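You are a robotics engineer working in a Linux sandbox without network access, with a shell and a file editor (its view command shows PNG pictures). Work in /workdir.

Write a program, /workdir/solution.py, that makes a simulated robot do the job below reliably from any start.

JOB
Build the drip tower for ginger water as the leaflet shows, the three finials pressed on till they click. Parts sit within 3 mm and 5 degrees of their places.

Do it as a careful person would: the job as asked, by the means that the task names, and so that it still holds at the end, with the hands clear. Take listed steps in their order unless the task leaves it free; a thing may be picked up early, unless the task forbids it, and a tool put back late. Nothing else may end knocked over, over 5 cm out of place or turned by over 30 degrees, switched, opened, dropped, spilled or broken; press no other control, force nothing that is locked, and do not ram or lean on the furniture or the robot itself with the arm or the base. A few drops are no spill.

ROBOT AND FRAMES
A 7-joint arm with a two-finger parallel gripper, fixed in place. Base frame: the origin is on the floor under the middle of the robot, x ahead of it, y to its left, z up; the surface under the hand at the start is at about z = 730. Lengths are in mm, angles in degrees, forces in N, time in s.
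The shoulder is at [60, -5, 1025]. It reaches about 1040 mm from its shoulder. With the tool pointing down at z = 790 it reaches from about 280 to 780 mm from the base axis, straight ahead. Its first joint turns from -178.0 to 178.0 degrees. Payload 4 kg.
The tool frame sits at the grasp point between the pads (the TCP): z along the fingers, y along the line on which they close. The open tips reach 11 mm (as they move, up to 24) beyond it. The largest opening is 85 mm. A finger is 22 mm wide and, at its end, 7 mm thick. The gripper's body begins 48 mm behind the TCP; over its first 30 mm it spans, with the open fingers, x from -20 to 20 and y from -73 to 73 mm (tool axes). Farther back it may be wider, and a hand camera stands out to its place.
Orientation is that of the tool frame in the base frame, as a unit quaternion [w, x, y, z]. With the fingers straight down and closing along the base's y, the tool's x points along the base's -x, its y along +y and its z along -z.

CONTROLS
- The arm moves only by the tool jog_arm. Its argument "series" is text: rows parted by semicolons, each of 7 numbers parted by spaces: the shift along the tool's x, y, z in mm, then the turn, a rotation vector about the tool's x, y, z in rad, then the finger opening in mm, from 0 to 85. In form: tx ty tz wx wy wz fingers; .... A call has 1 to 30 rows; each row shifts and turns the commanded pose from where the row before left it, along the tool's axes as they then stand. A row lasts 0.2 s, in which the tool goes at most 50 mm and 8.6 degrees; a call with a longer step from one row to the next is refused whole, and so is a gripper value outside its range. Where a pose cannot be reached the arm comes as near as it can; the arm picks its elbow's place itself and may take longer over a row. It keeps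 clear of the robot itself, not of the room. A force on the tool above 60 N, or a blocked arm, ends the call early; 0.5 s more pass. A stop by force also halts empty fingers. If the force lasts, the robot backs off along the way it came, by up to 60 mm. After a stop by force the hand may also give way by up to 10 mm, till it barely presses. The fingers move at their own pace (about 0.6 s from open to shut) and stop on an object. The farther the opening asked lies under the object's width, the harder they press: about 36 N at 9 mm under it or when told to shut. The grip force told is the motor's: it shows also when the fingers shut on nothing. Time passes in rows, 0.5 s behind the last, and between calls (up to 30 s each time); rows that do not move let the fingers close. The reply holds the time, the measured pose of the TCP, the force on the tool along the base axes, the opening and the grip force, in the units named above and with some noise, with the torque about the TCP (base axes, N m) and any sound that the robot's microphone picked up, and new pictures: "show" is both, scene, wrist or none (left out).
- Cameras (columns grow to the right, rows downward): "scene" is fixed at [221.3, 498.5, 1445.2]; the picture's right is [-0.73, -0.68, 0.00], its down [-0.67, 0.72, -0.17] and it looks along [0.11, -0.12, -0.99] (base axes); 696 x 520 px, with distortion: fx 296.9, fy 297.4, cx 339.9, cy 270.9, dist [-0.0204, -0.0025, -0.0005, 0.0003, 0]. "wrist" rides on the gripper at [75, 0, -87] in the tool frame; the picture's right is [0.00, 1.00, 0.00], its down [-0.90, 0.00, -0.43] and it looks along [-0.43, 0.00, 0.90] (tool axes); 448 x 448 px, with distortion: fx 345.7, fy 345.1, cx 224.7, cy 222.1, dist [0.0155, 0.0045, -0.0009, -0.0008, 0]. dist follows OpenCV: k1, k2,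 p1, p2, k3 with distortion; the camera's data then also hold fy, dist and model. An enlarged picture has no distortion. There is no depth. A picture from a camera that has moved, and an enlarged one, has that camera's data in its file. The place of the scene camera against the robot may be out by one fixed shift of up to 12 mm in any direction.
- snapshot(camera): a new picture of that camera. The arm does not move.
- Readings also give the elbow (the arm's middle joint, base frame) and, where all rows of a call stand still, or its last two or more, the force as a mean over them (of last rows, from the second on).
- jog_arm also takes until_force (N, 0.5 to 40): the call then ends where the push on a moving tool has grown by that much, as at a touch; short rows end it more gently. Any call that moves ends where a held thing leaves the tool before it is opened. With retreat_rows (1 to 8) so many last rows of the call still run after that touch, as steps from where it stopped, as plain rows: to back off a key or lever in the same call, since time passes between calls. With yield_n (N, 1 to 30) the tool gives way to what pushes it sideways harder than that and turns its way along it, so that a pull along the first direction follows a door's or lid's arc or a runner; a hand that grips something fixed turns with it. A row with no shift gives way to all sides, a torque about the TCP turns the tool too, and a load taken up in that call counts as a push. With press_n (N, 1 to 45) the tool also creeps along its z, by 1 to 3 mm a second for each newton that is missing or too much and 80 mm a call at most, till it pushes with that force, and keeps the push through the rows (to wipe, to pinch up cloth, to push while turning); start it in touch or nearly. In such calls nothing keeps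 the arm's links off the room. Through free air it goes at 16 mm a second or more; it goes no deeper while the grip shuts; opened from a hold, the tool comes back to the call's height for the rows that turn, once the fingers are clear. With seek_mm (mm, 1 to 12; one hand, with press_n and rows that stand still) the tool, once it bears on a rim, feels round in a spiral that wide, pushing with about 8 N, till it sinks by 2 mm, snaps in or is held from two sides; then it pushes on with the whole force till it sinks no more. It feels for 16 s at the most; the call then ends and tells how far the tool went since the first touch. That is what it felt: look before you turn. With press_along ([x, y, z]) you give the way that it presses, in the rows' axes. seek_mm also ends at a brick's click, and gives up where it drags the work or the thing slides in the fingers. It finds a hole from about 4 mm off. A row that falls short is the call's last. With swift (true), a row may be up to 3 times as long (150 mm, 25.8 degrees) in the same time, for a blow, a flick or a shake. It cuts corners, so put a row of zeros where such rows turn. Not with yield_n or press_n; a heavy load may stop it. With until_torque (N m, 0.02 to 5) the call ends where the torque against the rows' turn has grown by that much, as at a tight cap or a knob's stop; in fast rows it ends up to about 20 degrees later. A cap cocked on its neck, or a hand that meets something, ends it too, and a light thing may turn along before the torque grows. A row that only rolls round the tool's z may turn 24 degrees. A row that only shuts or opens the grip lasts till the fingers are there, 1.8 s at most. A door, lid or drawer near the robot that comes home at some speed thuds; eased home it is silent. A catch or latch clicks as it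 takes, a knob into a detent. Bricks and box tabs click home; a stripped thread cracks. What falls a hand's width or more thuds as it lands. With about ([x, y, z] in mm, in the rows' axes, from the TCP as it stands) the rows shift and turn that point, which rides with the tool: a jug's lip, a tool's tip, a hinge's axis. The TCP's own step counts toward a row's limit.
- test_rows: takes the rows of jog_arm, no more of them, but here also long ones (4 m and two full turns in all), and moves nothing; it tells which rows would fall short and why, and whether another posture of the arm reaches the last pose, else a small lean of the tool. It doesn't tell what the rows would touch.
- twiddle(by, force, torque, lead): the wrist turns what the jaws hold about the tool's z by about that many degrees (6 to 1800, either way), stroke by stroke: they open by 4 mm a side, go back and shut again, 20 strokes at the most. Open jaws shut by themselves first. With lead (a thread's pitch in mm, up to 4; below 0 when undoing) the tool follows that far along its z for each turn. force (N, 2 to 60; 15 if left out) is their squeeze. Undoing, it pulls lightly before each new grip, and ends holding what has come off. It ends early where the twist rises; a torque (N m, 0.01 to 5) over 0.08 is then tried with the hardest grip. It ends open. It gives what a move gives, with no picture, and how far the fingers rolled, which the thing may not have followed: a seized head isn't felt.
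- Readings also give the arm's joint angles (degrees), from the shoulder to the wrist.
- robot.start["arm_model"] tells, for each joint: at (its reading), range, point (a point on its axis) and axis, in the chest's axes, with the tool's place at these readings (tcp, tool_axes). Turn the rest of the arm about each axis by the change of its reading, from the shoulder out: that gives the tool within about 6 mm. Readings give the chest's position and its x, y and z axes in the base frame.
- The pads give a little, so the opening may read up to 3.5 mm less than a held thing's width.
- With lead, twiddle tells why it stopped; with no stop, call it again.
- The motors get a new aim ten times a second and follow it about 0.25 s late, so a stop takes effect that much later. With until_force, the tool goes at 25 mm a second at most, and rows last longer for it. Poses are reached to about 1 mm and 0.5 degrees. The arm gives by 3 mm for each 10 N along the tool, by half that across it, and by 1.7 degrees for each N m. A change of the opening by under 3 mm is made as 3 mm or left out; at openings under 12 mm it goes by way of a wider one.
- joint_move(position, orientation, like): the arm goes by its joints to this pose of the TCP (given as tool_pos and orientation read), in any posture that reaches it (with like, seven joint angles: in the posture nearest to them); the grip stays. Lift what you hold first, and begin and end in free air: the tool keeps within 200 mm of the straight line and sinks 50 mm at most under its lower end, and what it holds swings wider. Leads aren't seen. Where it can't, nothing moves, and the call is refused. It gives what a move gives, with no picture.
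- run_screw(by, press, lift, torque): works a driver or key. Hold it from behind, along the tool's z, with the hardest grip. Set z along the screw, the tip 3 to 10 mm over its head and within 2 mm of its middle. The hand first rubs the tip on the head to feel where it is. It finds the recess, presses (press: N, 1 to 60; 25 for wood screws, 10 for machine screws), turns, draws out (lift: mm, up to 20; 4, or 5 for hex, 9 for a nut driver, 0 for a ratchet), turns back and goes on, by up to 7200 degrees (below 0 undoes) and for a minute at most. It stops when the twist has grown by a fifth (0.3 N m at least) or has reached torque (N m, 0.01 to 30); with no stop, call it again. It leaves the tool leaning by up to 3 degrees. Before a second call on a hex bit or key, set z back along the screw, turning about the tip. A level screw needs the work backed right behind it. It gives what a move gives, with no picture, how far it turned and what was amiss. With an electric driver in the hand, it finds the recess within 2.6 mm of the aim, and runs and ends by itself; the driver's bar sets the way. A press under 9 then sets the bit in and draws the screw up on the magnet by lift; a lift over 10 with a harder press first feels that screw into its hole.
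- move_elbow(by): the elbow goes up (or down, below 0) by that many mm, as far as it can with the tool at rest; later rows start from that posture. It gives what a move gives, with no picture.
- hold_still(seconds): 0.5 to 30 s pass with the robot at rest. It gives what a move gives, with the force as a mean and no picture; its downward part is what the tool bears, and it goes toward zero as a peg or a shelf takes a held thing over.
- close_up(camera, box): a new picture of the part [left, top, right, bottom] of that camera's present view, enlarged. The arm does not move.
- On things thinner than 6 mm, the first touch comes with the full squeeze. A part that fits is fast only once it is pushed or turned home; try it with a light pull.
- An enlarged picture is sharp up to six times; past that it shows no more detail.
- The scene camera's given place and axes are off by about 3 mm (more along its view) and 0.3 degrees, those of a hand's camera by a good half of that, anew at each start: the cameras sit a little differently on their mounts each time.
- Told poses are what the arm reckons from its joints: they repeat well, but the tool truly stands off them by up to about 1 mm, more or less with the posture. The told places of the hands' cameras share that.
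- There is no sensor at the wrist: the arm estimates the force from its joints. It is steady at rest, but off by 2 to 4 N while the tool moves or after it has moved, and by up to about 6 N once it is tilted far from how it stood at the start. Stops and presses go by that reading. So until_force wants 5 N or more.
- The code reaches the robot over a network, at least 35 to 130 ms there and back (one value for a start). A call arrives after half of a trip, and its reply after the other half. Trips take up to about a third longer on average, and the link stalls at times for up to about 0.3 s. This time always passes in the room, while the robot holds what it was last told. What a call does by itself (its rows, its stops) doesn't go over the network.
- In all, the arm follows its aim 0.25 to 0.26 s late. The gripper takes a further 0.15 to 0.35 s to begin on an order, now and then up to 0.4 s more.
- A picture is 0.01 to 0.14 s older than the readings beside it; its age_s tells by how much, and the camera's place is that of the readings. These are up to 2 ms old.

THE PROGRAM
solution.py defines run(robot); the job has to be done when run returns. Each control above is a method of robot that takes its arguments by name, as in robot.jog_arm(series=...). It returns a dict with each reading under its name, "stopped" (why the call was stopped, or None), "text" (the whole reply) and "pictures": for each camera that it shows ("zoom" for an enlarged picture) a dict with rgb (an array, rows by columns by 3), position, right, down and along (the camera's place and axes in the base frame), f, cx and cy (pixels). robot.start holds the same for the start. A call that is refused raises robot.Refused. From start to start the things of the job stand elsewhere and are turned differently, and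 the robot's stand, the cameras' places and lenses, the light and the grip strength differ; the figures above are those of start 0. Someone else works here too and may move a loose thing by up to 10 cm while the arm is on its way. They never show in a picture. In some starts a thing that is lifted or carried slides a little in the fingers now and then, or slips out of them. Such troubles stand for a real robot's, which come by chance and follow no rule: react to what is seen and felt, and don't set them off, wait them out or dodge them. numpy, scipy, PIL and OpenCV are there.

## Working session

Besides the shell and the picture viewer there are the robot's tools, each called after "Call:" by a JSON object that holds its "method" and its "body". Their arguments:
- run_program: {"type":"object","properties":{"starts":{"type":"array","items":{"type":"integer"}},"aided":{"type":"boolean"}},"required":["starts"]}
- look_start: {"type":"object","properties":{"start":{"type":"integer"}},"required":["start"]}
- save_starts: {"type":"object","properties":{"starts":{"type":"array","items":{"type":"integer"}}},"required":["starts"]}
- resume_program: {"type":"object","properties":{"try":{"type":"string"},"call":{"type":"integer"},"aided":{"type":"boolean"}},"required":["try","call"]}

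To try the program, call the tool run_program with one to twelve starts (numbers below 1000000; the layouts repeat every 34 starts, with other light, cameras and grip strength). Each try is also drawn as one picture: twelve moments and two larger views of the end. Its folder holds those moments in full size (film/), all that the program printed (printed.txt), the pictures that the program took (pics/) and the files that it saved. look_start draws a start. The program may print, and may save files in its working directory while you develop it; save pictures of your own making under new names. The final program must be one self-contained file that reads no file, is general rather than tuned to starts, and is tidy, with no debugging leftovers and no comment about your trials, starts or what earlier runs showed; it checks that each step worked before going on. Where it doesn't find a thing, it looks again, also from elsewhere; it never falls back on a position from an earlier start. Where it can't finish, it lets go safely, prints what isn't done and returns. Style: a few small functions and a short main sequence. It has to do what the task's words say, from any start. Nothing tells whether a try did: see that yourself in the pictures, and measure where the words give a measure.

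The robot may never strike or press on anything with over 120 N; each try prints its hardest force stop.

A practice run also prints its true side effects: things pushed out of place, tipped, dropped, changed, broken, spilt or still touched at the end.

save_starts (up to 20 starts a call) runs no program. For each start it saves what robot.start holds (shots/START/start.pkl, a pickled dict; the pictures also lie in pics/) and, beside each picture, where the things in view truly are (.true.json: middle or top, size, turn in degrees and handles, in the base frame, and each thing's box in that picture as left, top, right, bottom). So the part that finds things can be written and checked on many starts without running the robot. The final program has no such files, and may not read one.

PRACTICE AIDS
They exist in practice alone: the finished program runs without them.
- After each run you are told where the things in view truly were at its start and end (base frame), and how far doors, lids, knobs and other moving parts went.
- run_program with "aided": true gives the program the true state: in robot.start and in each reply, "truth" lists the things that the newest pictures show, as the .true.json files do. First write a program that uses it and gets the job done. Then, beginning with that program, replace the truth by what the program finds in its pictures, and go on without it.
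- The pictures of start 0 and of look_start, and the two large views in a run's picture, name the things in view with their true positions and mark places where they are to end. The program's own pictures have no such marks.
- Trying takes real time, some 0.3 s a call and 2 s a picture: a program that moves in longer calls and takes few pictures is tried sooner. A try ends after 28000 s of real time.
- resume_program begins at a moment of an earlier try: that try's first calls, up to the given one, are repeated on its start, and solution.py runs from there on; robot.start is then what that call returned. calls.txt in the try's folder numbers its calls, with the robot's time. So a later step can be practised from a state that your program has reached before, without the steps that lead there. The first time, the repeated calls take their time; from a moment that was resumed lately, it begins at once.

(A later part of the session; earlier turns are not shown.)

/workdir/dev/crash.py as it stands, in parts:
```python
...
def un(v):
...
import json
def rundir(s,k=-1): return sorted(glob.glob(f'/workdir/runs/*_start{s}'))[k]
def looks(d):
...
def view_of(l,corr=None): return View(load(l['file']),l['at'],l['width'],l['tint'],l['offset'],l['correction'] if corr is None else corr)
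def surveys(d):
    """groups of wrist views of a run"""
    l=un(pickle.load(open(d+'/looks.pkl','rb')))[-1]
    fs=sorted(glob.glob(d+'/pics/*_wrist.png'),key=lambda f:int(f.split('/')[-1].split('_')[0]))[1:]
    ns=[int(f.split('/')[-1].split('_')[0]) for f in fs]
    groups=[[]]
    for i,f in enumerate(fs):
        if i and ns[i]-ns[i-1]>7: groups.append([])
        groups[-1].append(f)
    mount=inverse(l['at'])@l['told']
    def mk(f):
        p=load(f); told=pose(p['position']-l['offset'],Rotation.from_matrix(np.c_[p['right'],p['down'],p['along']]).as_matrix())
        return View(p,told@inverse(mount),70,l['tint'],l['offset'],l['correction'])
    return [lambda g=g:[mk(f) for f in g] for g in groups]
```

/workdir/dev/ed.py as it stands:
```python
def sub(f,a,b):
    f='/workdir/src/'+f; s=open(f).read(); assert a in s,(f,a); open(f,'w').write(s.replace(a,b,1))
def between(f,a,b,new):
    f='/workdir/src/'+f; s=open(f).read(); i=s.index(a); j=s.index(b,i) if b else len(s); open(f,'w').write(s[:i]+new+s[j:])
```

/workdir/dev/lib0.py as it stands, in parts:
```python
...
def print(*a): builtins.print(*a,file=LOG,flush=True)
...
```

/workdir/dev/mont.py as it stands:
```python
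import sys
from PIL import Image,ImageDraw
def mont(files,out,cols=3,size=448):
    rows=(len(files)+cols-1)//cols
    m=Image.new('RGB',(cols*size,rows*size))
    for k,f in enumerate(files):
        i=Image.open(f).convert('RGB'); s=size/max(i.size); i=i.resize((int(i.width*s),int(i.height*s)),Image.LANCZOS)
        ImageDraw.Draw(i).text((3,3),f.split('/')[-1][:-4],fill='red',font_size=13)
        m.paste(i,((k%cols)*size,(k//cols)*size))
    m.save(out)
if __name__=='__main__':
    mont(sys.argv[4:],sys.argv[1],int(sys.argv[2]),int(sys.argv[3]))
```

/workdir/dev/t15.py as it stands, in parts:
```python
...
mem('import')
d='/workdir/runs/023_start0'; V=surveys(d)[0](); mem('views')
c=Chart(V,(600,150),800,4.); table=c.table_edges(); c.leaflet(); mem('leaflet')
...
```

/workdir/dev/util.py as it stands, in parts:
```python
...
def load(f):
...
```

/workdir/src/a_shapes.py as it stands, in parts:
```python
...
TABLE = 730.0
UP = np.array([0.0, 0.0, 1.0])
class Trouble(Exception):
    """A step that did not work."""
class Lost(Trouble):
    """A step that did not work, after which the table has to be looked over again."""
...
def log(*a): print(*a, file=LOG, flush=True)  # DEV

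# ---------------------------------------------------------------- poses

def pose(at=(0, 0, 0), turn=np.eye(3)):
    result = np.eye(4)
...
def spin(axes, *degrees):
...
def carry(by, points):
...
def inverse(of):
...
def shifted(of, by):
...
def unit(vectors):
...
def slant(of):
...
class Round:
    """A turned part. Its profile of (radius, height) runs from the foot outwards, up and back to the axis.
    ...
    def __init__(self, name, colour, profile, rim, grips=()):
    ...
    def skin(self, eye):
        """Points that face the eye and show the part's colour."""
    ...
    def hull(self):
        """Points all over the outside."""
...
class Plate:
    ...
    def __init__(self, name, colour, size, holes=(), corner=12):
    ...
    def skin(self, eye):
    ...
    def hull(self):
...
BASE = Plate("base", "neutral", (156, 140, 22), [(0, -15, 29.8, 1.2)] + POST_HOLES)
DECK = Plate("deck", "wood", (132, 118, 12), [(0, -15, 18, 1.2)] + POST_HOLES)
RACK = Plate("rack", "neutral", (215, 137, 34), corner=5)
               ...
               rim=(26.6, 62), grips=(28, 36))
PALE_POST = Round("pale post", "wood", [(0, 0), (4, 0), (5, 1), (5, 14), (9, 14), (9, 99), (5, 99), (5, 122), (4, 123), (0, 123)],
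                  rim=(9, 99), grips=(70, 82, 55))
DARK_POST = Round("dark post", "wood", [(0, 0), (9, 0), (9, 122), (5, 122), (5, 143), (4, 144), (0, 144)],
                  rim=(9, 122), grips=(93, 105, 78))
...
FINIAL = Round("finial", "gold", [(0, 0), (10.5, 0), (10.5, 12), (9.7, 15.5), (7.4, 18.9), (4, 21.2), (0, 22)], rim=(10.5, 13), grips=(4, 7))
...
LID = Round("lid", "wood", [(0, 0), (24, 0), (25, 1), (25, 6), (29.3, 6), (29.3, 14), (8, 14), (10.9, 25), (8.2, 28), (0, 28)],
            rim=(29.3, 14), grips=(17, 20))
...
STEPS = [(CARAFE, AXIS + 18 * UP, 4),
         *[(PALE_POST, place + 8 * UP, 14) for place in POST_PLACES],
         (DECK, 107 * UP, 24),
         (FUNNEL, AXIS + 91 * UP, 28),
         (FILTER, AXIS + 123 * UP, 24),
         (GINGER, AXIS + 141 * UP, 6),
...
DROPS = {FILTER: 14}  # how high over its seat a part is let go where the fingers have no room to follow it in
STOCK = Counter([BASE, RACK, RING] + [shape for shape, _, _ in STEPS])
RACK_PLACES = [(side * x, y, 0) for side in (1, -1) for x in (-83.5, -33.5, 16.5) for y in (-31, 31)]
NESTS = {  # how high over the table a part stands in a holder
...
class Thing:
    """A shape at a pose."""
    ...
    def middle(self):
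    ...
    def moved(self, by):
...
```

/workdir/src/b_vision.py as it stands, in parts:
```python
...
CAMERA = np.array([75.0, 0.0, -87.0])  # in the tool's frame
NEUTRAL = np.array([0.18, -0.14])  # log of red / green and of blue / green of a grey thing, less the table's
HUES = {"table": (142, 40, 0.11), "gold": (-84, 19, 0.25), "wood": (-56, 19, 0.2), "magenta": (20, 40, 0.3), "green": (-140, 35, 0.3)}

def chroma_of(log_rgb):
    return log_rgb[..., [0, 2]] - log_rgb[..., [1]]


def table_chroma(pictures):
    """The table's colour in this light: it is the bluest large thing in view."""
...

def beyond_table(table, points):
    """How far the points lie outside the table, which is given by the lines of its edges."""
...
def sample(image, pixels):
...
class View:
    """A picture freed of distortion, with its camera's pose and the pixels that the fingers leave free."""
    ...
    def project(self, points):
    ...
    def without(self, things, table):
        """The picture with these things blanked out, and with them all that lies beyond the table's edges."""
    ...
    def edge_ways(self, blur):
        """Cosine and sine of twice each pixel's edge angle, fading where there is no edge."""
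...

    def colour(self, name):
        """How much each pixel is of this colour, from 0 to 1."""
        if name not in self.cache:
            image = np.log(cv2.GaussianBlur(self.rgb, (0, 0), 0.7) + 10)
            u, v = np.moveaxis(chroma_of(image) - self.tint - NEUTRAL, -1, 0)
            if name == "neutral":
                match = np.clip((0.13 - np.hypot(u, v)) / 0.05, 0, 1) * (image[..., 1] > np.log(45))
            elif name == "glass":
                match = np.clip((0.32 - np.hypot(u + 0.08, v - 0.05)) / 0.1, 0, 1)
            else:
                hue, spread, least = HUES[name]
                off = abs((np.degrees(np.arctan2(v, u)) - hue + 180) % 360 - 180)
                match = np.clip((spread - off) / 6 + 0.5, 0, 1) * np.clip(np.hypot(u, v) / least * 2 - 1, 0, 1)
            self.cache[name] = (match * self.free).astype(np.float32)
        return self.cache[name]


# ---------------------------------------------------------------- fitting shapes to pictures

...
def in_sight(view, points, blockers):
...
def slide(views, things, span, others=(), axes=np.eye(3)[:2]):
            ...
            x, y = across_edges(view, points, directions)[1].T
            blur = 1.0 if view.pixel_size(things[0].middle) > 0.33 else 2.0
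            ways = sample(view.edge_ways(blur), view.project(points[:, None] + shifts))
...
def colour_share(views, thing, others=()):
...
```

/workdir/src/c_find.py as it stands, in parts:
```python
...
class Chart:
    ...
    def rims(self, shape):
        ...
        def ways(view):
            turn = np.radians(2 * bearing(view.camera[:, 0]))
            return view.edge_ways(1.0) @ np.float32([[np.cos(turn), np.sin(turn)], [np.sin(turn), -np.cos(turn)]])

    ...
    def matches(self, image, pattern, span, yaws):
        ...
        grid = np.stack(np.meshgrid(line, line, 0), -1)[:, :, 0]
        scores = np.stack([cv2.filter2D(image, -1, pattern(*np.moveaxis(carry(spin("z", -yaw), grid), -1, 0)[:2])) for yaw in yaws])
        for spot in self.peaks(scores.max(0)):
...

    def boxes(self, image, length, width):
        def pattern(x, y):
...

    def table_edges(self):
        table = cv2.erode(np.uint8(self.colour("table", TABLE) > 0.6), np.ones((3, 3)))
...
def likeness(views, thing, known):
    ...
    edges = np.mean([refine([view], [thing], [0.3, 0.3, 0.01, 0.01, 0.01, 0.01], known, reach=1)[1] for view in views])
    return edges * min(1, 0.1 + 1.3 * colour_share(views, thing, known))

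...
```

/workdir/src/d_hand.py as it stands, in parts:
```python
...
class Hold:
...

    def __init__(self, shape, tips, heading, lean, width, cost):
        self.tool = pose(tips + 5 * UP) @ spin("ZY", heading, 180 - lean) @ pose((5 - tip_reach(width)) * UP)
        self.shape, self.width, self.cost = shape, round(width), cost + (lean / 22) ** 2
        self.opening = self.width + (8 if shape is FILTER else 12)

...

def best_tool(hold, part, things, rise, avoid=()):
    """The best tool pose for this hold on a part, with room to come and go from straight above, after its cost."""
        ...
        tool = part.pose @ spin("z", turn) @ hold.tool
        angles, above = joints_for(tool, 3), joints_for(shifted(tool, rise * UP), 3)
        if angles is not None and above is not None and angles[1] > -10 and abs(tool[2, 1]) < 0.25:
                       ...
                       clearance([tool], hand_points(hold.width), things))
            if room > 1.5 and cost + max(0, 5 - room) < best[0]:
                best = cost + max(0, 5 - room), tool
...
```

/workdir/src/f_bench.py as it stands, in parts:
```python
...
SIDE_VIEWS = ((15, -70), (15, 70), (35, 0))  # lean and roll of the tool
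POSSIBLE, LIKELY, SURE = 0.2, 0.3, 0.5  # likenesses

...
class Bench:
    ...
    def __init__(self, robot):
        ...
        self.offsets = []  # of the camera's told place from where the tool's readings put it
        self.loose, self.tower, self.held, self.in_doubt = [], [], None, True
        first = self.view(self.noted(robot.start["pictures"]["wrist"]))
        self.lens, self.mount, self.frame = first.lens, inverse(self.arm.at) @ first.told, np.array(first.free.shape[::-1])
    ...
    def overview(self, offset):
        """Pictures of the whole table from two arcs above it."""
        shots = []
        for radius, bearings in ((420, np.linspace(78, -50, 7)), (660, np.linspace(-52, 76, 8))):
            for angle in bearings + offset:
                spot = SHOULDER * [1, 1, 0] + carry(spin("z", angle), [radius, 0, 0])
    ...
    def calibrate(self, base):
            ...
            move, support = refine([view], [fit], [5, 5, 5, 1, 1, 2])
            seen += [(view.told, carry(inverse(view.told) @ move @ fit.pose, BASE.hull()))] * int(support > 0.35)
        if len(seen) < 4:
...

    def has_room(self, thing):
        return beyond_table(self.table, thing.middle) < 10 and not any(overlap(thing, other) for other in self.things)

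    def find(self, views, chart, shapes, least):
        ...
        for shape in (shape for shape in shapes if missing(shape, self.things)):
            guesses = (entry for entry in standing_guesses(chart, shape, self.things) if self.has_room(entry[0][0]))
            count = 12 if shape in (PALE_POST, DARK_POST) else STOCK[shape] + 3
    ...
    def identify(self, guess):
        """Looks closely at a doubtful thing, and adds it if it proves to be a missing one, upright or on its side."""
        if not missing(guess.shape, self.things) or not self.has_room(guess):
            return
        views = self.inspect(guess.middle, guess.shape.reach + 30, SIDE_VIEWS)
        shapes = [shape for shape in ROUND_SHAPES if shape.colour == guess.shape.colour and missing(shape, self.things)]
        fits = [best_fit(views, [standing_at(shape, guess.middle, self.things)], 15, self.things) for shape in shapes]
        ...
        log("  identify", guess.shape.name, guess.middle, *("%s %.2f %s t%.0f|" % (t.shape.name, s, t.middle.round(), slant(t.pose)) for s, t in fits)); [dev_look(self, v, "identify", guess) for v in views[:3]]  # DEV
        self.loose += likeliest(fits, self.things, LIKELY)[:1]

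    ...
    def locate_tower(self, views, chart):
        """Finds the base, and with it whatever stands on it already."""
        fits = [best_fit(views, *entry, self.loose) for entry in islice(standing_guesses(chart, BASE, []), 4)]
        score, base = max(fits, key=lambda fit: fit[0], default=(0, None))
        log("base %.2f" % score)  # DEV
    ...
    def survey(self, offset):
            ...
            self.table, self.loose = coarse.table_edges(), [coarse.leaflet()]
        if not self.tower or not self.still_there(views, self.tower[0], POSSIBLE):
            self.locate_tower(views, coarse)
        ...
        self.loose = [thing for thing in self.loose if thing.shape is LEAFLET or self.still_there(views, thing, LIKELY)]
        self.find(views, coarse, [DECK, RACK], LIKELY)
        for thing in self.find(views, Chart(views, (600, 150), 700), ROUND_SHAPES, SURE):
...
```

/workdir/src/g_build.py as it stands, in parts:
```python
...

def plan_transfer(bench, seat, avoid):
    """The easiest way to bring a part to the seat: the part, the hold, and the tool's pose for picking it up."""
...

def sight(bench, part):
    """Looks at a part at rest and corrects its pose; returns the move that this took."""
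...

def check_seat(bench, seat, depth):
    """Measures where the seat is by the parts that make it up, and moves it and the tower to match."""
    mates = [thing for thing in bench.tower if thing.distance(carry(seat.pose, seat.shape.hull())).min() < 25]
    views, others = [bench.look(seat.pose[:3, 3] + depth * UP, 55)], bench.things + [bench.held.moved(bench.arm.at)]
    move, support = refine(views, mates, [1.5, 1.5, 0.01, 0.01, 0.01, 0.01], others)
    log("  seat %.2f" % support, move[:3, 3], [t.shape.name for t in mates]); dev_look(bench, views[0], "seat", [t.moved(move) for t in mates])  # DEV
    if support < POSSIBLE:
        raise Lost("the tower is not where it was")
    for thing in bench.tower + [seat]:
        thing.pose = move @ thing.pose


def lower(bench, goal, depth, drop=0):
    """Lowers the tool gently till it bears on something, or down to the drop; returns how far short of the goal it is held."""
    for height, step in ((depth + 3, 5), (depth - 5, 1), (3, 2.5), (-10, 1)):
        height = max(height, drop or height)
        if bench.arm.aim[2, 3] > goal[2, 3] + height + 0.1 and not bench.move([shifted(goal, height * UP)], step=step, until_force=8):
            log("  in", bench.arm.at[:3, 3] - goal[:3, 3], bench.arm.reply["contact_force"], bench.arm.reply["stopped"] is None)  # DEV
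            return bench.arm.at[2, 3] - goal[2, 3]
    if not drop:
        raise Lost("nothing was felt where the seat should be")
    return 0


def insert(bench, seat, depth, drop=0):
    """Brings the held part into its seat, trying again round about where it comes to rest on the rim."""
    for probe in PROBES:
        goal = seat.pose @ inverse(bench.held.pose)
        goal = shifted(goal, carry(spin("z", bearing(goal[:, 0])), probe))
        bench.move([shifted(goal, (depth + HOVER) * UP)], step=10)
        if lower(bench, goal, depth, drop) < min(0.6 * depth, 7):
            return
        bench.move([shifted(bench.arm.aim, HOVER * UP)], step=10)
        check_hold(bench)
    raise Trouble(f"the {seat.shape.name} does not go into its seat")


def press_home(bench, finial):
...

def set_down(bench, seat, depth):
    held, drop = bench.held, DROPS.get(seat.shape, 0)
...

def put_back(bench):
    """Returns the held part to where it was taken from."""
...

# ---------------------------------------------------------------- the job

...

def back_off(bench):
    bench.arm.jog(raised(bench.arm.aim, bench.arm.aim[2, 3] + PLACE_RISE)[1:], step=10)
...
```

View /workdir/v/a.png

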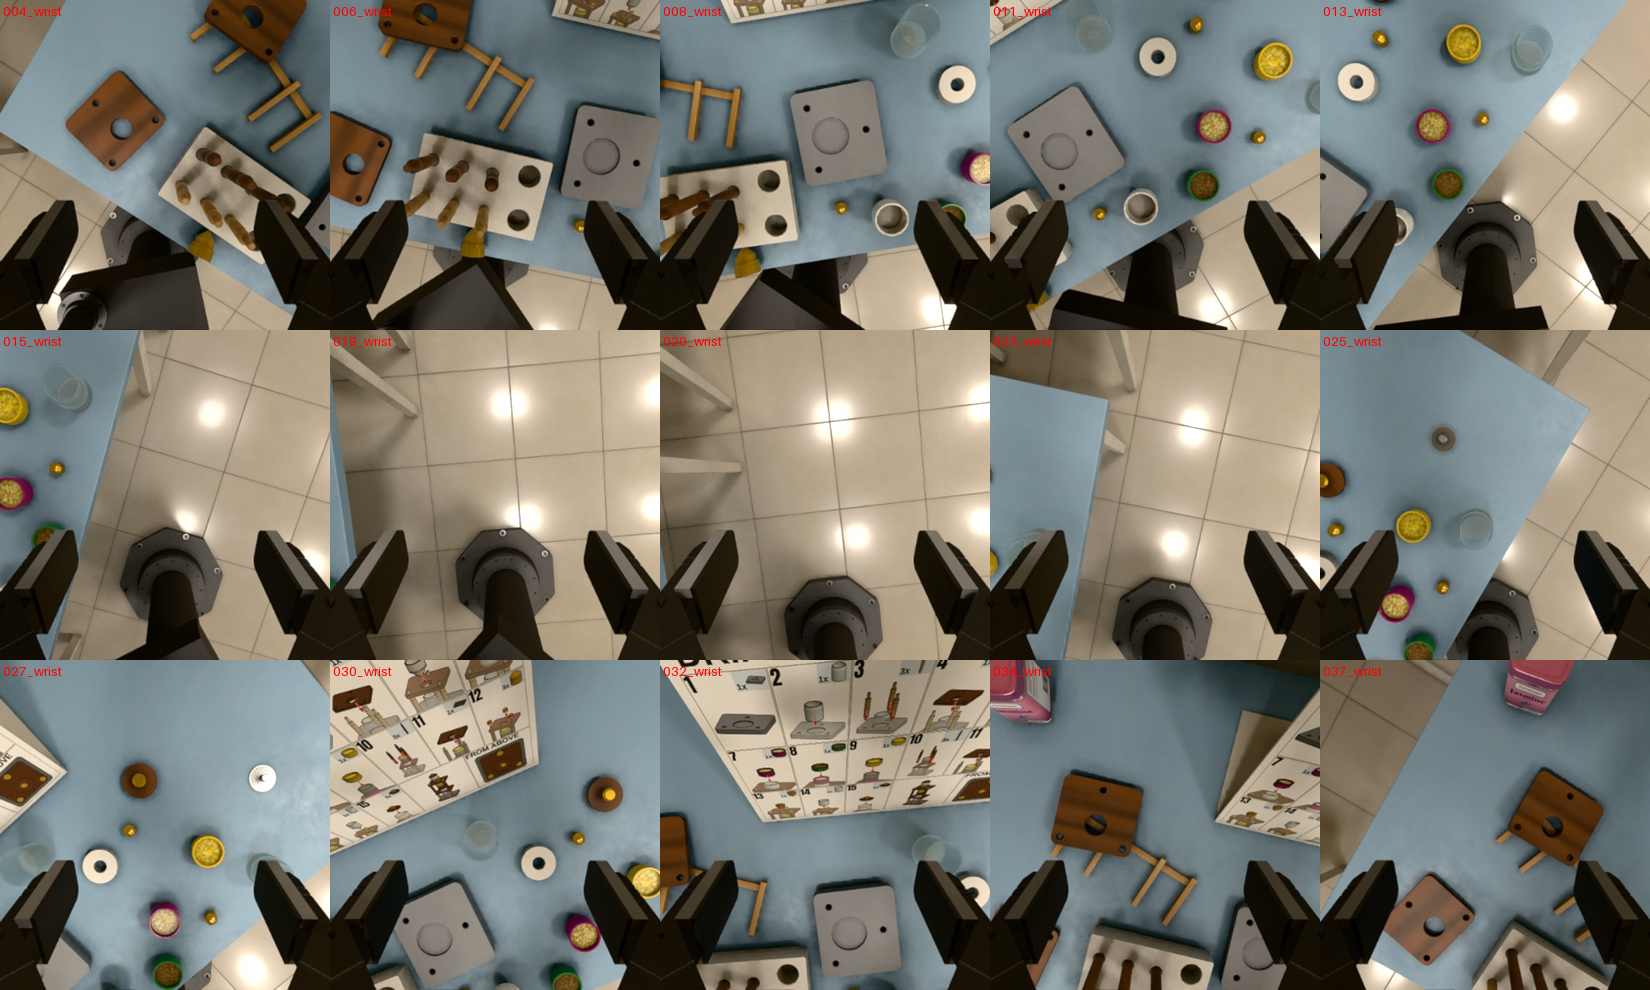

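```bash
cd /workdir/dev && cat > t16.py <<'E'
from crash import *
for d in ['/workdir/runs/'+x for x in ('022_start5','023_start0','023_start16','023_start17','024_start18','024_start19','024_start20','024_start26')]:
    V=surveys(d)[0](); l=looks(d)[0]; 
    import re
    T=[t for t in l['loose'] if t.shape in (PALE_POST,DARK_POST,LID,DECK)]
    tab=[np.median(v.rgb[v.colour('table')>.8][:,1]) for v in V if (v.colour('table')>.8).mean()>.1]
    print(d[-11:],'table G',np.percentile(tab,[0,50,100]))
    for t in T:
        px=[]
        for v in best_views(V,t.middle):
            P=carry(t.pose,t.shape.skin(carry(inverse(t.pose),v.eye))); P=P[in_sight(v,P,{t,*l['loose']})]
            if len(P): px.append(sample(v.rgb,v.project(P)))
        px=np.log(np.vstack(px)+10); u,w=(chroma_of(px)-l['tint']-NEUTRAL).T
        print('   %-10s'%t.shape.name[:9],'hue',np.percentile(np.degrees(np.arctan2(w,u)),[15,50,85]).round(),'u',(np.percentile(u,[15,50,85])*100).round(),'G',(np.percentile(px[:,1]-np.log(np.median(tab)+10),[15,50,85])*100).round(),end='' if T.index(t)%2==0 else '\n')
    print()
E
python3 t16.py | sed 's/\. / /g; s/  */ /g' | cut -c1-160; python3 - <<'E'
import glob
from mont import mont
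fs=sorted(glob.glob('/workdir/runs/024_start26/pics/*_wrist.png'),key=lambda f:int(f.split('/')[-1].split('_')[0]))
mont(fs[16:21]+fs[31:36],'../v/a.png',5,300)
E
```

```text
Traceback (most recent call last):
  File "/workdir/dev/t16.py", line 3, in <module>
    V=surveys(d)[0](); l=looks(d)[0];
      ~~~~~~~^^^
  File "/workdir/dev/crash.py", line 26, in surveys
    l=un(pickle.load(open(d+'/looks.pkl','rb')))[-1]
                     ~~~~^^^^^^^^^^^^^^^^^^^^^
FileNotFoundError: [Errno 2] No such file or directory: '/workdir/runs/022_start5/looks.pkl'
```

View /workdir/v/a.png

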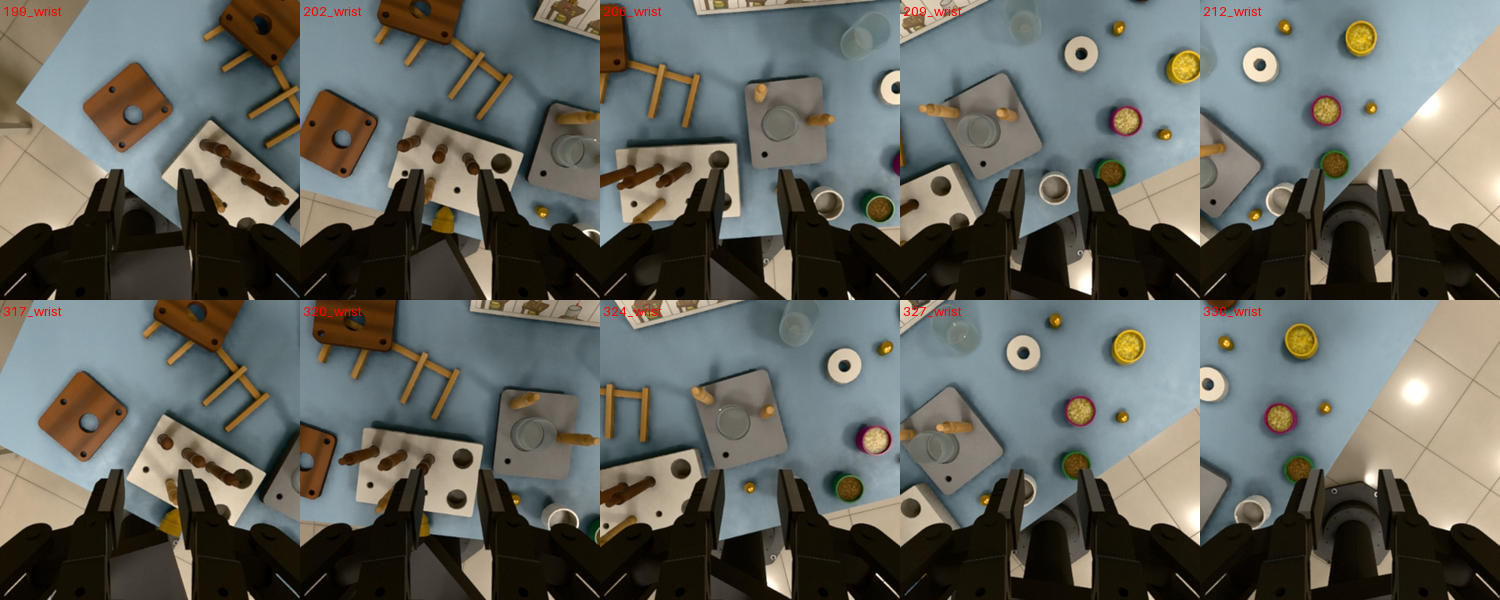

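```bash
cd /workdir/dev && sed -i "s/'022_start5',//" t16.py && python3 t16.py | sed 's/\. / /g; s/  */ /g' | grep -v '^$' | cut -c1-150; python3 - <<'E'
import json,glob,numpy as np
R=[]
for s in range(34):
    for f in glob.glob(f'/workdir/shots/{s}/pics/*.true.json'):
        for t in json.load(open(f))['things']:
            x,y,z=t['centre']
            if z<830 and any(k in t['name'] for k in ('post','deck','basket','carafe','funnel','filter','valve','tank','finial','base')): R.append((np.degrees(np.arctan2(y,x-60)),np.hypot(x-60,y),s,t['name']))
R=list(set(R))
for key in (0,1):
    R.sort(key=lambda r:r[key]); print([(round(r[0]),round(r[1]),r[2],r[3][-6:]) for r in R[:5]+R[-7:]])
E
```

```text
/023_start0 table G [116.9 140.5 165.9]
 deck hue [-52 -46 -36.] u [34 43 47.] G [-104 -85 -71.] deck hue [-55 -50 -45.] u [43 47 49.] G [-97 -84 -72.]
 lid hue [-46 -30 5.] u [10 31 42.] G [-102 -81 -65.] pale post hue [-67 -62 -56.] u [19 24 29.] G [-67 -37 -1.]
 pale post hue [-67 -61 -54.] u [17 26 31.] G [-72 -39 14.] pale post hue [-67 -61 -55.] u [21 26 32.] G [-73 -32 -4.]
 dark post hue [-53 -45 -31.] u [27 43 51.] G [-166 -118 -76.] dark post hue [-58 -50 -32.] u [27 46 52.] G [-128 -97 -60.]
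 dark post hue [-59 -48 -25.] u [19 41 51.] G [-119 -92 -51.]
023_start16 table G [116.2 131.1 147 ]
 deck hue [-63 -59 -50.] u [41 47 51.] G [-117 -96 -79.] deck hue [-63 -58 -35.] u [29 45 49.] G [-105 -84 -49.]
 lid hue [-54 -43 -29.] u [21 31 41.] G [-99 -82 -54.] pale post hue [-66 -60 -56.] u [13 21 25.] G [-43 -18 -3.]
 pale post hue [-68 -62 -55.] u [14 25 30.] G [-62 -33 -20.] dark post hue [-58 -51 -44.] u [28 41 53.] G [-194 -147 -89.]
 dark post hue [-62 -57 -49.] u [37 47 53.] G [-140 -119 -89.] dark post hue [-64 -59 -52.] u [40 47 52.] G [-146 -128 -105.]
 pale post hue [-69 -64 -58.] u [17 23 31.] G [-74 -45 -14.]
023_start17 table G [114 139 154.7]
 deck hue [-60 -55 -45.] u [38 45 49.] G [-107 -90 -79.] deck hue [-60 -54 -37.] u [31 43 48.] G [-106 -88 -73.]
 dark post hue [-60 -55 -51.] u [36 44 50.] G [-179 -143 -111.] dark post hue [-59 -54 -45.] u [31 44 50.] G [-160 -139 -100.]
 pale post hue [-65 -60 -57.] u [16 21 27.] G [-64 -36 -5.] lid hue [-51 -42 -21.] u [17 32 41.] G [-102 -80 -57.]
 dark post hue [-63 -58 -52.] u [39 47 51.] G [-151 -129 -104.] pale post hue [-69 -65 -59.] u [18 25 28.] G [-72 -50 -29.]
 pale post hue [-67 -62 -58.] u [14 22 25.] G [-59 -28 -19.]
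024_start18 table G [107.6 136.5 166.5]
 deck hue [-62 -59 -45.] u [40 48 51.] G [-109 -92 -78.] deck hue [-61 -57 -47.] u [40 47 50.] G [-109 -94 -79.]
 pale post hue [-66 -56 -53.] u [17 22 27.] G [-52 -20 -1.] pale post hue [-69 -61 -56.] u [16 25 30.] G [-65 -37 9.]
 dark post hue [-57 -50 -42.] u [32 42 49.] G [-149 -120 -84.] dark post hue [-62 -53 -40.] u [27 40 51.] G [-158 -118 -67.]
 dark post hue [-51 -44 -39.] u [28 35 45.] G [-119 -89 -62.] lid hue [-53 -40 -27.] u [23 33 41.] G [-99 -69 -50.]
 pale post hue [-64 -58 -56.] u [13 21 25.] G [-43 -16 1.]
024_start19 table G [116.1 145 162.4]
 deck hue [-50 -43 -36.] u [39 44 48.] G [-97 -85 -76.] deck hue [-57 -49 -33.] u [35 48 52.] G [-110 -86 -64.]
 dark post hue [-51 -43 -29.] u [27 44 55.] G [-177 -140 -65.] pale post hue [-64 -60 -56.] u [20 23 27.] G [-59 -23 4.]
 dark post hue [-58 -52 -41.] u [40 51 58.] G [-161 -130 -86.] dark post hue [-56 -52 -44.] u [43 50 56.] G [-154 -131 -96.]
 lid hue [-51 -42 -31.] u [33 40 47.] G [-121 -95 -77.] pale post hue [-69 -64 -56.] u [24 30 36.] G [-87 -61 -1.]
 pale post hue [-67 -62 -57.] u [21 28 33.] G [-80 -43 -0.]
024_start20 table G [113.9 120.9 136.5]
 deck hue [-58 -53 -47.] u [47 50 54.] G [-116 -90 -73.] deck hue [-59 -55 -49.] u [47 51 53.] G [-111 -97 -82.]
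 pale post hue [-71 -66 -60.] u [23 29 33.] G [-93 -73 -18.] dark post hue [-56 -50 -33.] u [40 51 57.] G [-183 -140 -98.]
 dark post hue [-59 -53 -43.] u [37 51 58.] G [-145 -124 -78.] dark post hue [-54 -48 -39.] u [36 48 56.] G [-174 -147 -93.]
 pale post hue [-63 -58 -55.] u [18 23 26.] G [-38 -8 9.] pale post hue [-70 -65 -61.] u [26 30 33.] G [-82 -57 -24.]
024_start26 table G [112.7 132 153 ]
 deck hue [-65 -63 -59.] u [43 46 48.] G [-111 -95 -86.] deck hue [-55 -48 -30.] u [22 37 43.] G [-76 -58 -36.]
 lid hue [-55 -48 -34.] u [20 31 38.] G [-91 -74 -46.] pale post hue [-66 -62 -58.] u [19 21 26.] G [-51 -20 -0.]
 pale post hue [-59 -56 -52.] u [32 40 44.] G [-159 -116 -92.] pale post hue [-72 -69 -64.] u [21 25 28.] G [-60 -37 -22.]
 dark post hue [-62 -58 -49.] u [31 42 49.] G [-152 -122 -89.] dark post hue [-67 -63 -55.] u [37 45 50.] G [-129 -111 -95.]
[(-71, 699, 10, 'basket'), (-68, 814, 27, 'basket'), (-65, 779, 10, 'r disc'), (-65, 612, 27, 'r disc'), (-65, 664, 25, 'basket'), (81, 423, 23, 'e post'), (82, 525, 0, 'e post'), (84, 412, 16, 'funnel'), (84, 635, 0, ' valve'), (85, 423, 21, 'funnel'), (88, 494, 26, 'r deck'), (91, 449, 31, ' valve')]
[(11, 235, 24, 'e post'), (23, 248, 24, 'e post'), (41, 254, 16, ' valve'), (-4, 255, 10, 'e post'), (-17, 257, 10, 'funnel'), (1, 873, 15, 'basket'), (45, 873, 1, 'r deck'), (-9, 874, 30, 'r disc'), (7, 874, 30, 'basket'), (0, 880, 4, 'basket'), (4, 894, 12, 'basket'), (16, 894, 11, 'r disc')]
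```

```bash
cd /workdir/dev && python3 - <<'E'
from ed import *
# ---- colours
sub('a_shapes.py','Round("pale post", "wood"','Round("pale post", "pale wood"')
sub('a_shapes.py','Round("dark post", "wood"','Round("dark post", "dark wood"')
between('b_vision.py','def table_chroma(','def beyond_table','''def table_tint(pictures):
    """The log of the table's colour in this light: it is the bluest large thing in view."""
    pixels = np.log(np.vstack([cv2.blur(p["rgb"], (3, 3))[::4, ::4].reshape(-1, 3) for p in pictures]) + 10.0)
    pixels = pixels[pixels[:, 1] > np.log(70)]
    blueness = pixels[:, 2] - pixels[:, 0]
    return np.median(pixels[blueness > np.percentile(blueness, 88) - 0.15], axis=0)


''')
between('b_vision.py','def chroma_of(','def table_tint','')
between('b_vision.py','    def colour(self, name):','\n\n# ------','''    def colour(self, name):
        """How much each pixel is of this colour, from 0 to 1."""
        if name not in self.cache:
            red, green, blue = cv2.split(np.log(cv2.GaussianBlur(self.rgb, (0, 0), 0.7) + 10) - np.float32(self.tint))
            u, v = red - green - NEUTRAL[0], blue - green - NEUTRAL[1]
            if name == "neutral":
                match = np.clip((0.13 - np.hypot(u, v)) / 0.05, 0, 1) * (green > -1.15)
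            elif name == "glass":
                match = np.clip((0.32 - np.hypot(u + 0.08, v - 0.05)) / 0.1, 0, 1)
            else:
                hue, spread, least = HUES[name.split()[-1]]
                off = abs((np.degrees(np.arctan2(v, u)) - hue + 180) % 360 - 180)
                match = np.clip((spread - off) / 6 + 0.5, 0, 1) * np.clip(np.hypot(u, v) / least * 2 - 1, 0, 1)
                darkness = np.clip((u - 0.15 * green - 0.4) / 0.08, 0, 1)
                match *= {"pale wood": 1 - darkness, "dark wood": darkness}.get(name, 1)
            self.cache[name] = (match * self.free).astype(np.float32)
        return self.cache[name]
''')
sub('b_vision.py','NEUTRAL = np.array([0.18, -0.14])','NEUTRAL = (0.18, -0.14)')
sub('b_vision.py','blur = 1.0 if view','blur = 0.9 if view')
sub('c_find.py','view.edge_ways(1.0)','view.edge_ways(0.9)')
sub('f_bench.py','table_chroma(','table_tint(')
between('c_find.py','        scores = np.stack([cv2.filter2D','    def boxes(','''        scores, turns = np.zeros_like(image), np.zeros_like(image)
        for yaw in yaws:
            score = cv2.filter2D(image, -1, pattern(*np.moveaxis(carry(spin("z", -yaw), grid), -1, 0)[:2]))
            scores, turns = np.maximum(score, scores), np.where(score > scores, np.float32(yaw), turns)
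        for spot in self.peaks(scores):
            column, row, _ = np.round((spot - self.places[0, 0]) / self.cell).astype(int)
            yield pose(spot + TABLE * UP) @ spin("z", turns[row, column])

''')
sub('c_find.py','''    return edges * min(1, 0.1 + 1.3 * colour_share(views, thing, known))''','''    return edges * min(1, 0.1 + 1.3 * colour_share(views, thing, known)) * (1.25 if thing.shape.colour == "glass" else 1)''')
sub('c_find.py','''    def table_edges(self):''','''    def clear_spots(self):
        """Places within easy reach that have bare table all round them, the roomiest first."""
        room = distance_transform_edt(self.colour("table", TABLE) > 0.7) * self.cell
        reach = np.linalg.norm((self.places - SHOULDER)[..., :2], axis=-1)
        return self.peaks(room * (room > 45) * (reach > 330) * (reach < 740))[:6] + TABLE * UP

    def table_edges(self):''')
# ---- grips
between('d_hand.py','    def __init__(self, shape, tips','        self.shape, self.width','''    def __init__(self, shape, tips, heading, lean, width, cost):
        aside = 0 if shape is DECK else -np.clip(lean / 4, -6, 6)  # leaning pads hold with their lower corners
        self.tool = pose(tips + 5 * UP) @ spin("ZY", heading, 180 - lean) @ pose([aside, 0, 5 - tip_reach(width)])
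''')
sub('d_hand.py','def best_tool(hold, part, things, rise, avoid=()):','def best_tool(hold, part, things, rise, avoid=(), spare=3):')
sub('d_hand.py','joints_for(tool, 3), joints_for(shifted(tool, rise * UP), 3)','joints_for(tool, spare), joints_for(shifted(tool, rise * UP), spare)')
sub('d_hand.py','room > 1.5 and','room > spare - 1.5 and')
# ---- bench
sub('f_bench.py','((420, np.linspace(78, -50, 7)), (660, np.linspace(-52, 76, 8)))','((400, np.linspace(80, -58, 7)), (660, np.linspace(-62, 78, 9)))')
sub('f_bench.py','''        shots = []
        for radius''','''        shots = []
        self.arm.fingers(85)
        for radius''')
sub('f_bench.py','POSSIBLE, LIKELY, SURE = 0.2, 0.3, 0.5','POSSIBLE, LIKELY, CLEAR, SURE = 0.2, 0.3, 0.42, 0.5')
sub('f_bench.py','if shape.colour == guess.shape.colour and missing(shape, self.things)]','if missing(shape, self.things)]')
sub('f_bench.py','self.loose += likeliest(fits, self.things, LIKELY)[:1]','self.loose += likeliest(fits, self.things, CLEAR)[:1]')
sub('f_bench.py','''        fits = [best_fit(views, *entry, self.loose) for entry in islice(standing_guesses(chart, BASE, []), 4)]
''','''        guesses = (entry for entry in standing_guesses(chart, BASE, []) if self.has_room(entry[0][0], self.loose[:1]))
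        fits = [best_fit(views, *entry, self.loose) for entry in islice(guesses, 4)]
''')
sub('f_bench.py','''    def has_room(self, thing):
        return beyond_table(self.table, thing.middle) < 10 and not any(overlap(thing, other) for other in self.things)''','''    def has_room(self, thing, among):
        return beyond_table(self.table, thing.middle) < 10 and not any(overlap(thing, other) for other in among)''')
sub('f_bench.py','if self.has_room(entry[0][0]))','if self.has_room(entry[0][0], self.things))')
sub('f_bench.py','not self.has_room(guess):','not self.has_room(guess, self.things):')
between('f_bench.py','        if not self.tower or not self.still_there','        self.find(views, coarse, [DECK','''        if self.correction is None or not self.still_there(views, self.tower[0], POSSIBLE):
            self.locate_tower(views, coarse)
            self.calibrate(self.tower[0]) if len(self.tower) == 1 else None
            views = [self.view(shot) for shot in shots]
        self.loose[1:] = [thing for thing in self.loose[1:] if self.still_there(views, thing, SURE)]
        self.spots = coarse.clear_spots()
''')
sub('f_bench.py','''        self.loose, self.tower, self.held, self.in_doubt = [], [], None, True
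''','''        self.loose, self.tower, self.spots = [], [], []  # the leaflet comes first in loose, the base in tower
        self.held, self.in_doubt = None, True
        self.drift = np.zeros(3)  # of the last seat from where the base puts it
''')
sub('f_bench.py','''            seen += [(view.told, carry(inverse(view.told) @ move''','''            seen += [(view.told, carry(inverse(view.camera) @ move''')
# ---- build
between('g_build.py','def plan_transfer(','def sight(','''def plan_transfer(bench, parts, seat, avoid=()):
    """The easiest way to bring one of the parts to the seat: the part, the hold and the tool's pose for picking it up."""
    best = np.inf, None
    for hold in holds_for(seat.shape):
        place_cost = best_tool(hold, at_release(seat), bench.things, PLACE_RISE)[0] if hold.cost < best[0] else np.inf
        for part in parts:
            if hold.cost + place_cost < best[0]:
                cost, tool = best_tool(hold, part, bench.others(part), PICK_RISE, avoid)
                best = min(best, (hold.cost + place_cost + cost, (part, hold, tool)), key=lambda entry: entry[0])
    log("plan cost %.1f" % best[0], best[1] and ("slant %.0f w %d" % (180 - slant(best[1][2]), best[1][1].width), best[1][1].tool[:3, 3], best[1][0].middle))  # DEV
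    return best[1]


''')
between('g_build.py','def check_seat(','def insert(','''def check_seat(bench, seat, depth):
    """Measures where the seat is by the parts that make it up, and moves it and the tower to match."""
    mates = [thing for thing in bench.tower if thing.distance(carry(seat.pose, seat.shape.hull())).min() < 25]
    views, others = [bench.look(seat.pose[:3, 3] + depth * UP, 55)], bench.things + [bench.held.moved(bench.arm.at)]
    move, support = refine(views, mates, [1.5, 1.5, 0.01, 0.01, 0.01, 0.01], others)
    log("  seat %.2f" % support, move[:3, 3], "drift", bench.drift + move[:3, 3], [t.shape.name for t in mates]); dev_look(bench, views[0], "seat", [t.moved(move) for t in mates])  # DEV
    if support < POSSIBLE:
        raise Lost("the tower is not where it was")
    bench.drift = (bench.drift + carry(move, seat.middle) - seat.middle) * (bench.tower[0] not in mates)
    for thing in bench.tower + [seat]:
        thing.pose = move @ thing.pose


def centred(bench, seat):
    """The seat, moved within its play towards where the base puts it, so that the stack does not creep sideways."""
    play = 0.9 if seat.shape.radius > 15 else 0
    return Thing(seat.shape, shifted(seat.pose, -unit(bench.drift) * min(np.linalg.norm(bench.drift), play)))


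def lower(bench, goal, depth, drop=0):
    """Lowers the tool gently till it bears on something, or down to the drop; returns how far short of the goal it is held."""
    arm, foot = bench.arm, np.zeros(3) if bench.held is None else bench.held.pose[:3, 3]
    for height, step in ((depth + 4, 5), (depth - 5, 1), (3, 2.5), (-10, 1)):
        height, start = max(height, drop or height), arm.aim[2, 3] - goal[2, 3]
        if start > height + 0.1 and not bench.move([shifted(goal, height * UP)], step=step, until_force=8):
            log("  in", arm.at[:3, 3] - goal[:3, 3], arm.reply["contact_force"])  # DEV
            return arm.at[2, 3] - goal[2, 3]
        if height > depth:
            log("  lag", carry(arm.at, foot) - carry(arm.aim, foot))  # DEV
            goal = shifted(goal, (carry(arm.aim, foot) - carry(arm.at, foot)) * [1, 1, 0])
            bench.move([shifted(goal, (height - 1) * UP)], until_force=8)
    if not drop:
        raise Lost("nothing was felt where the seat should be")
    return 0


''')
between('g_build.py','def set_down(','def put_back(','''def bring_over(bench, seat, depth):
    """Carries the held part to just over its seat, turned as suits the hand."""
    held = bench.held
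    tool = best_tool(held.as_held(), at_release(seat), bench.things, PLACE_RISE, spare=0.5)[1]
    if tool is None:
        raise Trouble(f"the {seat.shape.name} cannot be set down as it is held")
    seat.pose = shifted(tool @ held.pose, -DROPS.get(seat.shape, 0) * UP)
    bench.travel(shifted(tool, PLACE_RISE * UP))
    check_hold(bench)
    bench.move([shifted(seat.pose @ inverse(held.pose), (depth + HOVER) * UP)], step=10)


''')
between('g_build.py','# ---------------------------------------------------------------- the job','def back_off','''def make_room(bench, parts):
    """Moves a part that cannot reach its seat in one go, or else a part that hems it in, to a clear spot."""
    def distance(thing):
        return min(np.linalg.norm(thing.middle - part.middle) for part in parts)

    for part in sorted((thing for thing in bench.loose if thing.shape in MOVABLE and distance(thing) < 200), key=distance):
        for spot in bench.spots:
            stop = Thing(part.shape, pose(spot, bench.tower[0].pose[:3, :3]))
            room = gap(carry(stop.pose, stop.shape.hull()) + 10 * UP, bench.things) > 11
            plan = room and distance(stop) > 150 and plan_transfer(bench, [part], stop)
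            if plan:
                pick_up(bench, *plan)
                bring_over(bench, stop, 10)
                insert(bench, stop, 10)
                let_go(bench)
                bench.loose.append(stop)
                return
    raise Lost(f"no grip on the {parts[0].shape.name} leaves the hand room")


# ---------------------------------------------------------------- the job

ATTEMPTS = 8


def fetch(bench, seat, tried):
    """Picks up a part for the seat, with a grip unlike those tried before."""
    for _ in range(3):
        parts = [thing for thing in bench.loose if thing.shape is seat.shape]
        if not parts:
            raise Lost(f"no {seat.shape.name} is to be seen")
        plan = plan_transfer(bench, parts, seat, tried)
        if plan:
            tried.append(plan[2])
            return pick_up(bench, *plan)
        make_room(bench, parts)
    raise Lost(f"the {seat.shape.name} is still hemmed in")


def install(bench, shape, place, depth, tried):
    """Carries out one of the leaflet's steps; returns what is left undone of it."""
    seat = Thing(shape, bench.tower[0].pose @ pose(place))
    fetch(bench, seat, tried)
    snaps = bench.arm.snaps
    bring_over(bench, seat, depth)
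    if shape is not DECK:
        check_seat(bench, seat, depth)
    insert(bench, centred(bench, seat) if shape is not DECK else seat, depth, DROPS.get(shape, 0))
    let_go(bench)
    clicked = shape is not FINIAL or bench.arm.snaps > snaps or any(press_home(bench, seat) for _ in range(3))
    confirm(bench, seat)
    return [] if clicked else ["a finial did not click"]


''')
sub('a_shapes.py','RACK_PLACES =','MOVABLE = {shape for shape, _, _ in STEPS} - {PALE_POST, DARK_POST}  # parts that may be set aside on the table\nRACK_PLACES =')
E
sed -i 's/table_chroma/table_tint/' data.py; grep -n "def calibrate" -A24 ../src/f_bench.py
```

```text
115:    def calibrate(self, base):
116-        """Finds how the camera really sits on the hand, from how the base seems to shift as the hand turns round it."""
117-        views = self.inspect(base.middle, 105, ((5, -120), (5, 0), (5, 120), (20, 60), (20, -60)))
118-        seen = []
119-        for view in views:
120-            fit = base.moved(slide([view], [base], 10)[0])
121-            move, support = refine([view], [fit], [5, 5, 5, 1, 1, 2])
122-            seen += [(view.told, carry(inverse(view.camera) @ move @ fit.pose, BASE.hull()))] * int(support > 0.35)
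123-        if len(seen) < 4:
124-            raise Lost("the base is not where it was")
125-
126-        def parts(guess):
127-            return twist(guess[:6] * [2, 2, 2, 0.003, 0.003, 0.003]), base.pose @ pose([*guess[6:8], 0]) @ spin("z", guess[8])
128-
129-        def misfit(guess):
130-            correction, place = parts(guess)
131-            errors = [carry(told @ correction, points) - carry(place, BASE.hull()) for told, points in seen]
132-            return np.r_[np.ravel(errors) / (0.3 * np.sqrt(len(errors[0]))), guess[:6]]
133-
134-        fit = least_squares(misfit, np.zeros(9))
135-        log("calibrate", fit.x * [2, 2, 2, .3, .3, .3, 1, 1, 1], "cost %.1f" % fit.cost, len(seen))  # DEV
136-        self.correction, base.pose = parts(fit.x)
137-
138-    def has_room(self, thing, among):
139-        return beyond_table(self.table, thing.middle) < 10 and not any(overlap(thing, other) for other in among)
```

```bash
cd /workdir/dev && python3 - <<'E'
from ed import *
between('c_find.py','    def clear_spots(self):','    def table_edges','''    def clear_spots(self, radius):
        """Places within easy reach that have this much bare table all round them, the roomiest first."""
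        room = distance_transform_edt(self.colour("table", TABLE) > 0.7) * self.cell
        reach = np.linalg.norm((self.places - SHOULDER)[..., :2], axis=-1)
        return self.peaks(room * (room > radius) * (reach > 330) * (reach < 740))[:6] + TABLE * UP

''')
sub('f_bench.py','self.spots = coarse.clear_spots()','self.spots = {shape: coarse.clear_spots(shape.radius + 20) for shape in MOVABLE}')
sub('f_bench.py','self.loose, self.tower, self.spots = [], [], []','self.loose, self.tower, self.spots = [], [], {}')
sub('g_build.py','for spot in bench.spots:','for spot in bench.spots[part.shape]:')
sub('g_build.py','play = 0.9 if seat.shape.radius > 15 else 0','play = 0 if seat.shape in (PALE_POST, DARK_POST, DECK, FINIAL) else 0.9')
sub('g_build.py','centred(bench, seat) if shape is not DECK else seat, depth','centred(bench, seat), depth')
s=open('crash.py').read()
s=s[:s.index('def surveys')]+'''def surveys(d):
    """groups of wrist views of a run"""
    try: l=un(pickle.load(open(d+'/looks.pkl','rb')))[-1]
    except Exception: l=None
    fs=sorted(glob.glob(d+'/pics/*_wrist.png'),key=lambda f:int(f.split('/')[-1].split('_')[0]))[1:]
    ns=[int(f.split('/')[-1].split('_')[0]) for f in fs]
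    groups=[[]]
    for i,f in enumerate(fs):
        if i and ns[i]-ns[i-1]>7: groups.append([])
        groups[-1].append(f)
    if l: mount=inverse(l['at'])@l['told']; off,corr=l['offset'],l['correction']
    else: mount=pose(CAMERA,np.c_[[0,1,0],[-.9,0,-.43],[-.43,0,.9]]); off,corr=np.zeros(3),None
    def mk(g):
        P=[load(f) for f in g]; tint=table_tint(P); V=[]
        for p in P:
            told=pose(p['position']-off,Rotation.from_matrix(np.c_[p['right'],p['down'],p['along']]).as_matrix())
            V.append(View(p,told@np.linalg.inv(mount),85,tint,off,corr))
        return V
    return [lambda g=g:mk(g) for g in groups]
'''
open('crash.py','w').write(s)
E
cat > t17.py <<'E'
from crash import *
import resource
LOG=sys.stdout
import data; data.LOG=sys.stdout
for d in sys.argv[1:]:
    V=surveys('/workdir/runs/'+d)[0](); b=Bench.__new__(Bench); b.tower=[]; t0=time.time()
    c=Chart(V,(600,150),800,4.); b.table,b.loose=c.table_edges(),[c.leaflet()]
    b.locate_tower(V,c); print(d,b.tower[0].middle,'spots',c.clear_spots(48)[:3,:2].tolist(),len(c.clear_spots(105)))
    b.find(V,c,[DECK,RACK],LIKELY)
    D=b.find(V,Chart(V,(600,150),700),ROUND_SHAPES,SURE)
    print('  doubts',[(t.shape.name,t.middle[:2].round().tolist()) for t in D if missing(t.shape,b.things) and b.has_room(t,b.things)])
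    for shape in ROUND_SHAPES:
        if missing(shape,b.things):
            ch=Chart([v.without(b.things,b.table) for v in V],(600,150),700)
            print('  patches',shape.name,[p[:2,3].tolist() for p in islice(ch.patches(shape),3)])
    print('  ',round(time.time()-t0),'s',resource.getrusage(resource.RUSAGE_SELF).ru_maxrss//1024,'MB')
E
python3 t17.py 024_start8 024_start26 024_start20 | sed 's/\. / /g; s/  */ /g; s/ 730\.\]/]/g'
```

```text
base 0.58
024_start8 [515.5 313.6 741 ] spots [[152.0, 730.0], [780.0, 154.0], [36.0, 646.0]] 2
found deck 0.73 [396 720 740.]| deck 0.74 [486 547 746.]| rack 0.64 [263 491]|
found ring 0.53 [626 227]| carafe 0.61 [760 111]| pale post 0.55 [177 525 750.]| pale post 0.55 [214 491 750.]| pale post 0.56 [251 457 750.]| funnel 0.61 [201 348]| filter disc 0.56 [710 271]| ginger basket 0.53 [714 -51]| cumin basket 0.54 [804 -7]| lemon peel basket 0.56 [837 296]| dark post 0.50 [219 570 742.]| dark post 0.52 [292 503 742.]| finial 0.60 [760 350]| finial 0.53 [734 36]| finial 0.55 [491 141]| valve 0.73 [650 430]| lid 0.66 [569 105]|
 doubts [('dark post', [256.0, 537.0])]
 patches dark post []
 patches tank [[554.0, 612.0], [328.0, 638.0], [384.0, 518.0]]
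 21 s 491 MB
base 0.65
024_start26 [455.6 252.7 741 ] spots [[148.0, 670.0], [196.0, 726.0], [696.0, -170.0]] 0
found deck 0.71 [335 617 742.]| deck 0.68 [ 76 494 731.]| rack 0.84 [246 331]|
found ring 0.61 [636 142]| carafe 0.61 [ 644 -145]| pale post 0.65 [163 370 750.]| pale post 0.61 [197 333 750.]| pale post 0.64 [232 297 750.]| funnel 0.71 [393 107]| filter disc 0.57 [ 802 -131]| ginger basket 0.62 [549 25]| cumin basket 0.51 [449 14]| lemon peel basket 0.58 [674 -42]| dark post 0.59 [208 412 742.]| dark post 0.53 [242 376 742.]| dark post 0.62 [277 339 742.]| finial 0.67 [701 93]| finial 0.68 [353 175]| finial 0.74 [551 -58]| lid 0.76 [786 79]|
 doubts [('tank', [643.0, 250.0])]
 patches valve [[182.0, 256.0], [636.0, 608.0], [646.0, 590.0]]
 patches tank [[608.0, 614.0], [624.0, 600.0], [882.0, 274.0]]
 21 s 551 MB
base 0.69
024_start20 [652.8 277.5 741 ] spots [[204.0, 614.0], [208.0, 614.0], [212.0, 618.0]] 6
found deck 0.78 [469 641 731.]| deck 0.76 [520 445 742.]| rack 0.82 [298 372]|
found ring 0.63 [706 142]| carafe 0.59 [892 -18]| pale post 0.64 [219 419 750.]| pale post 0.54 [249 379 750.]| pale post 0.57 [279 340 750.]| funnel 0.71 [385 186]| filter disc 0.63 [540 38]| ginger basket 0.63 [657 -52]| cumin basket 0.50 [596 152]| lemon peel basket 0.58 [866 114]| dark post 0.58 [329 377 742.]| dark post 0.64 [268 457 742.]| dark post 0.59 [298 417 742.]| finial 0.78 [875 212]| finial 0.74 [666 82]| finial 0.77 [491 260]| valve 0.69 [187 321]|
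 doubts [('tank', [707.0, -136.0])]
 patches tank [[424.0, 846.0], [666.0, 632.0], [636.0, 648.0]]
 patches lid [[664.0, 656.0], [454.0, 116.0], [674.0, 642.0]]
 22 s 551 MB
```

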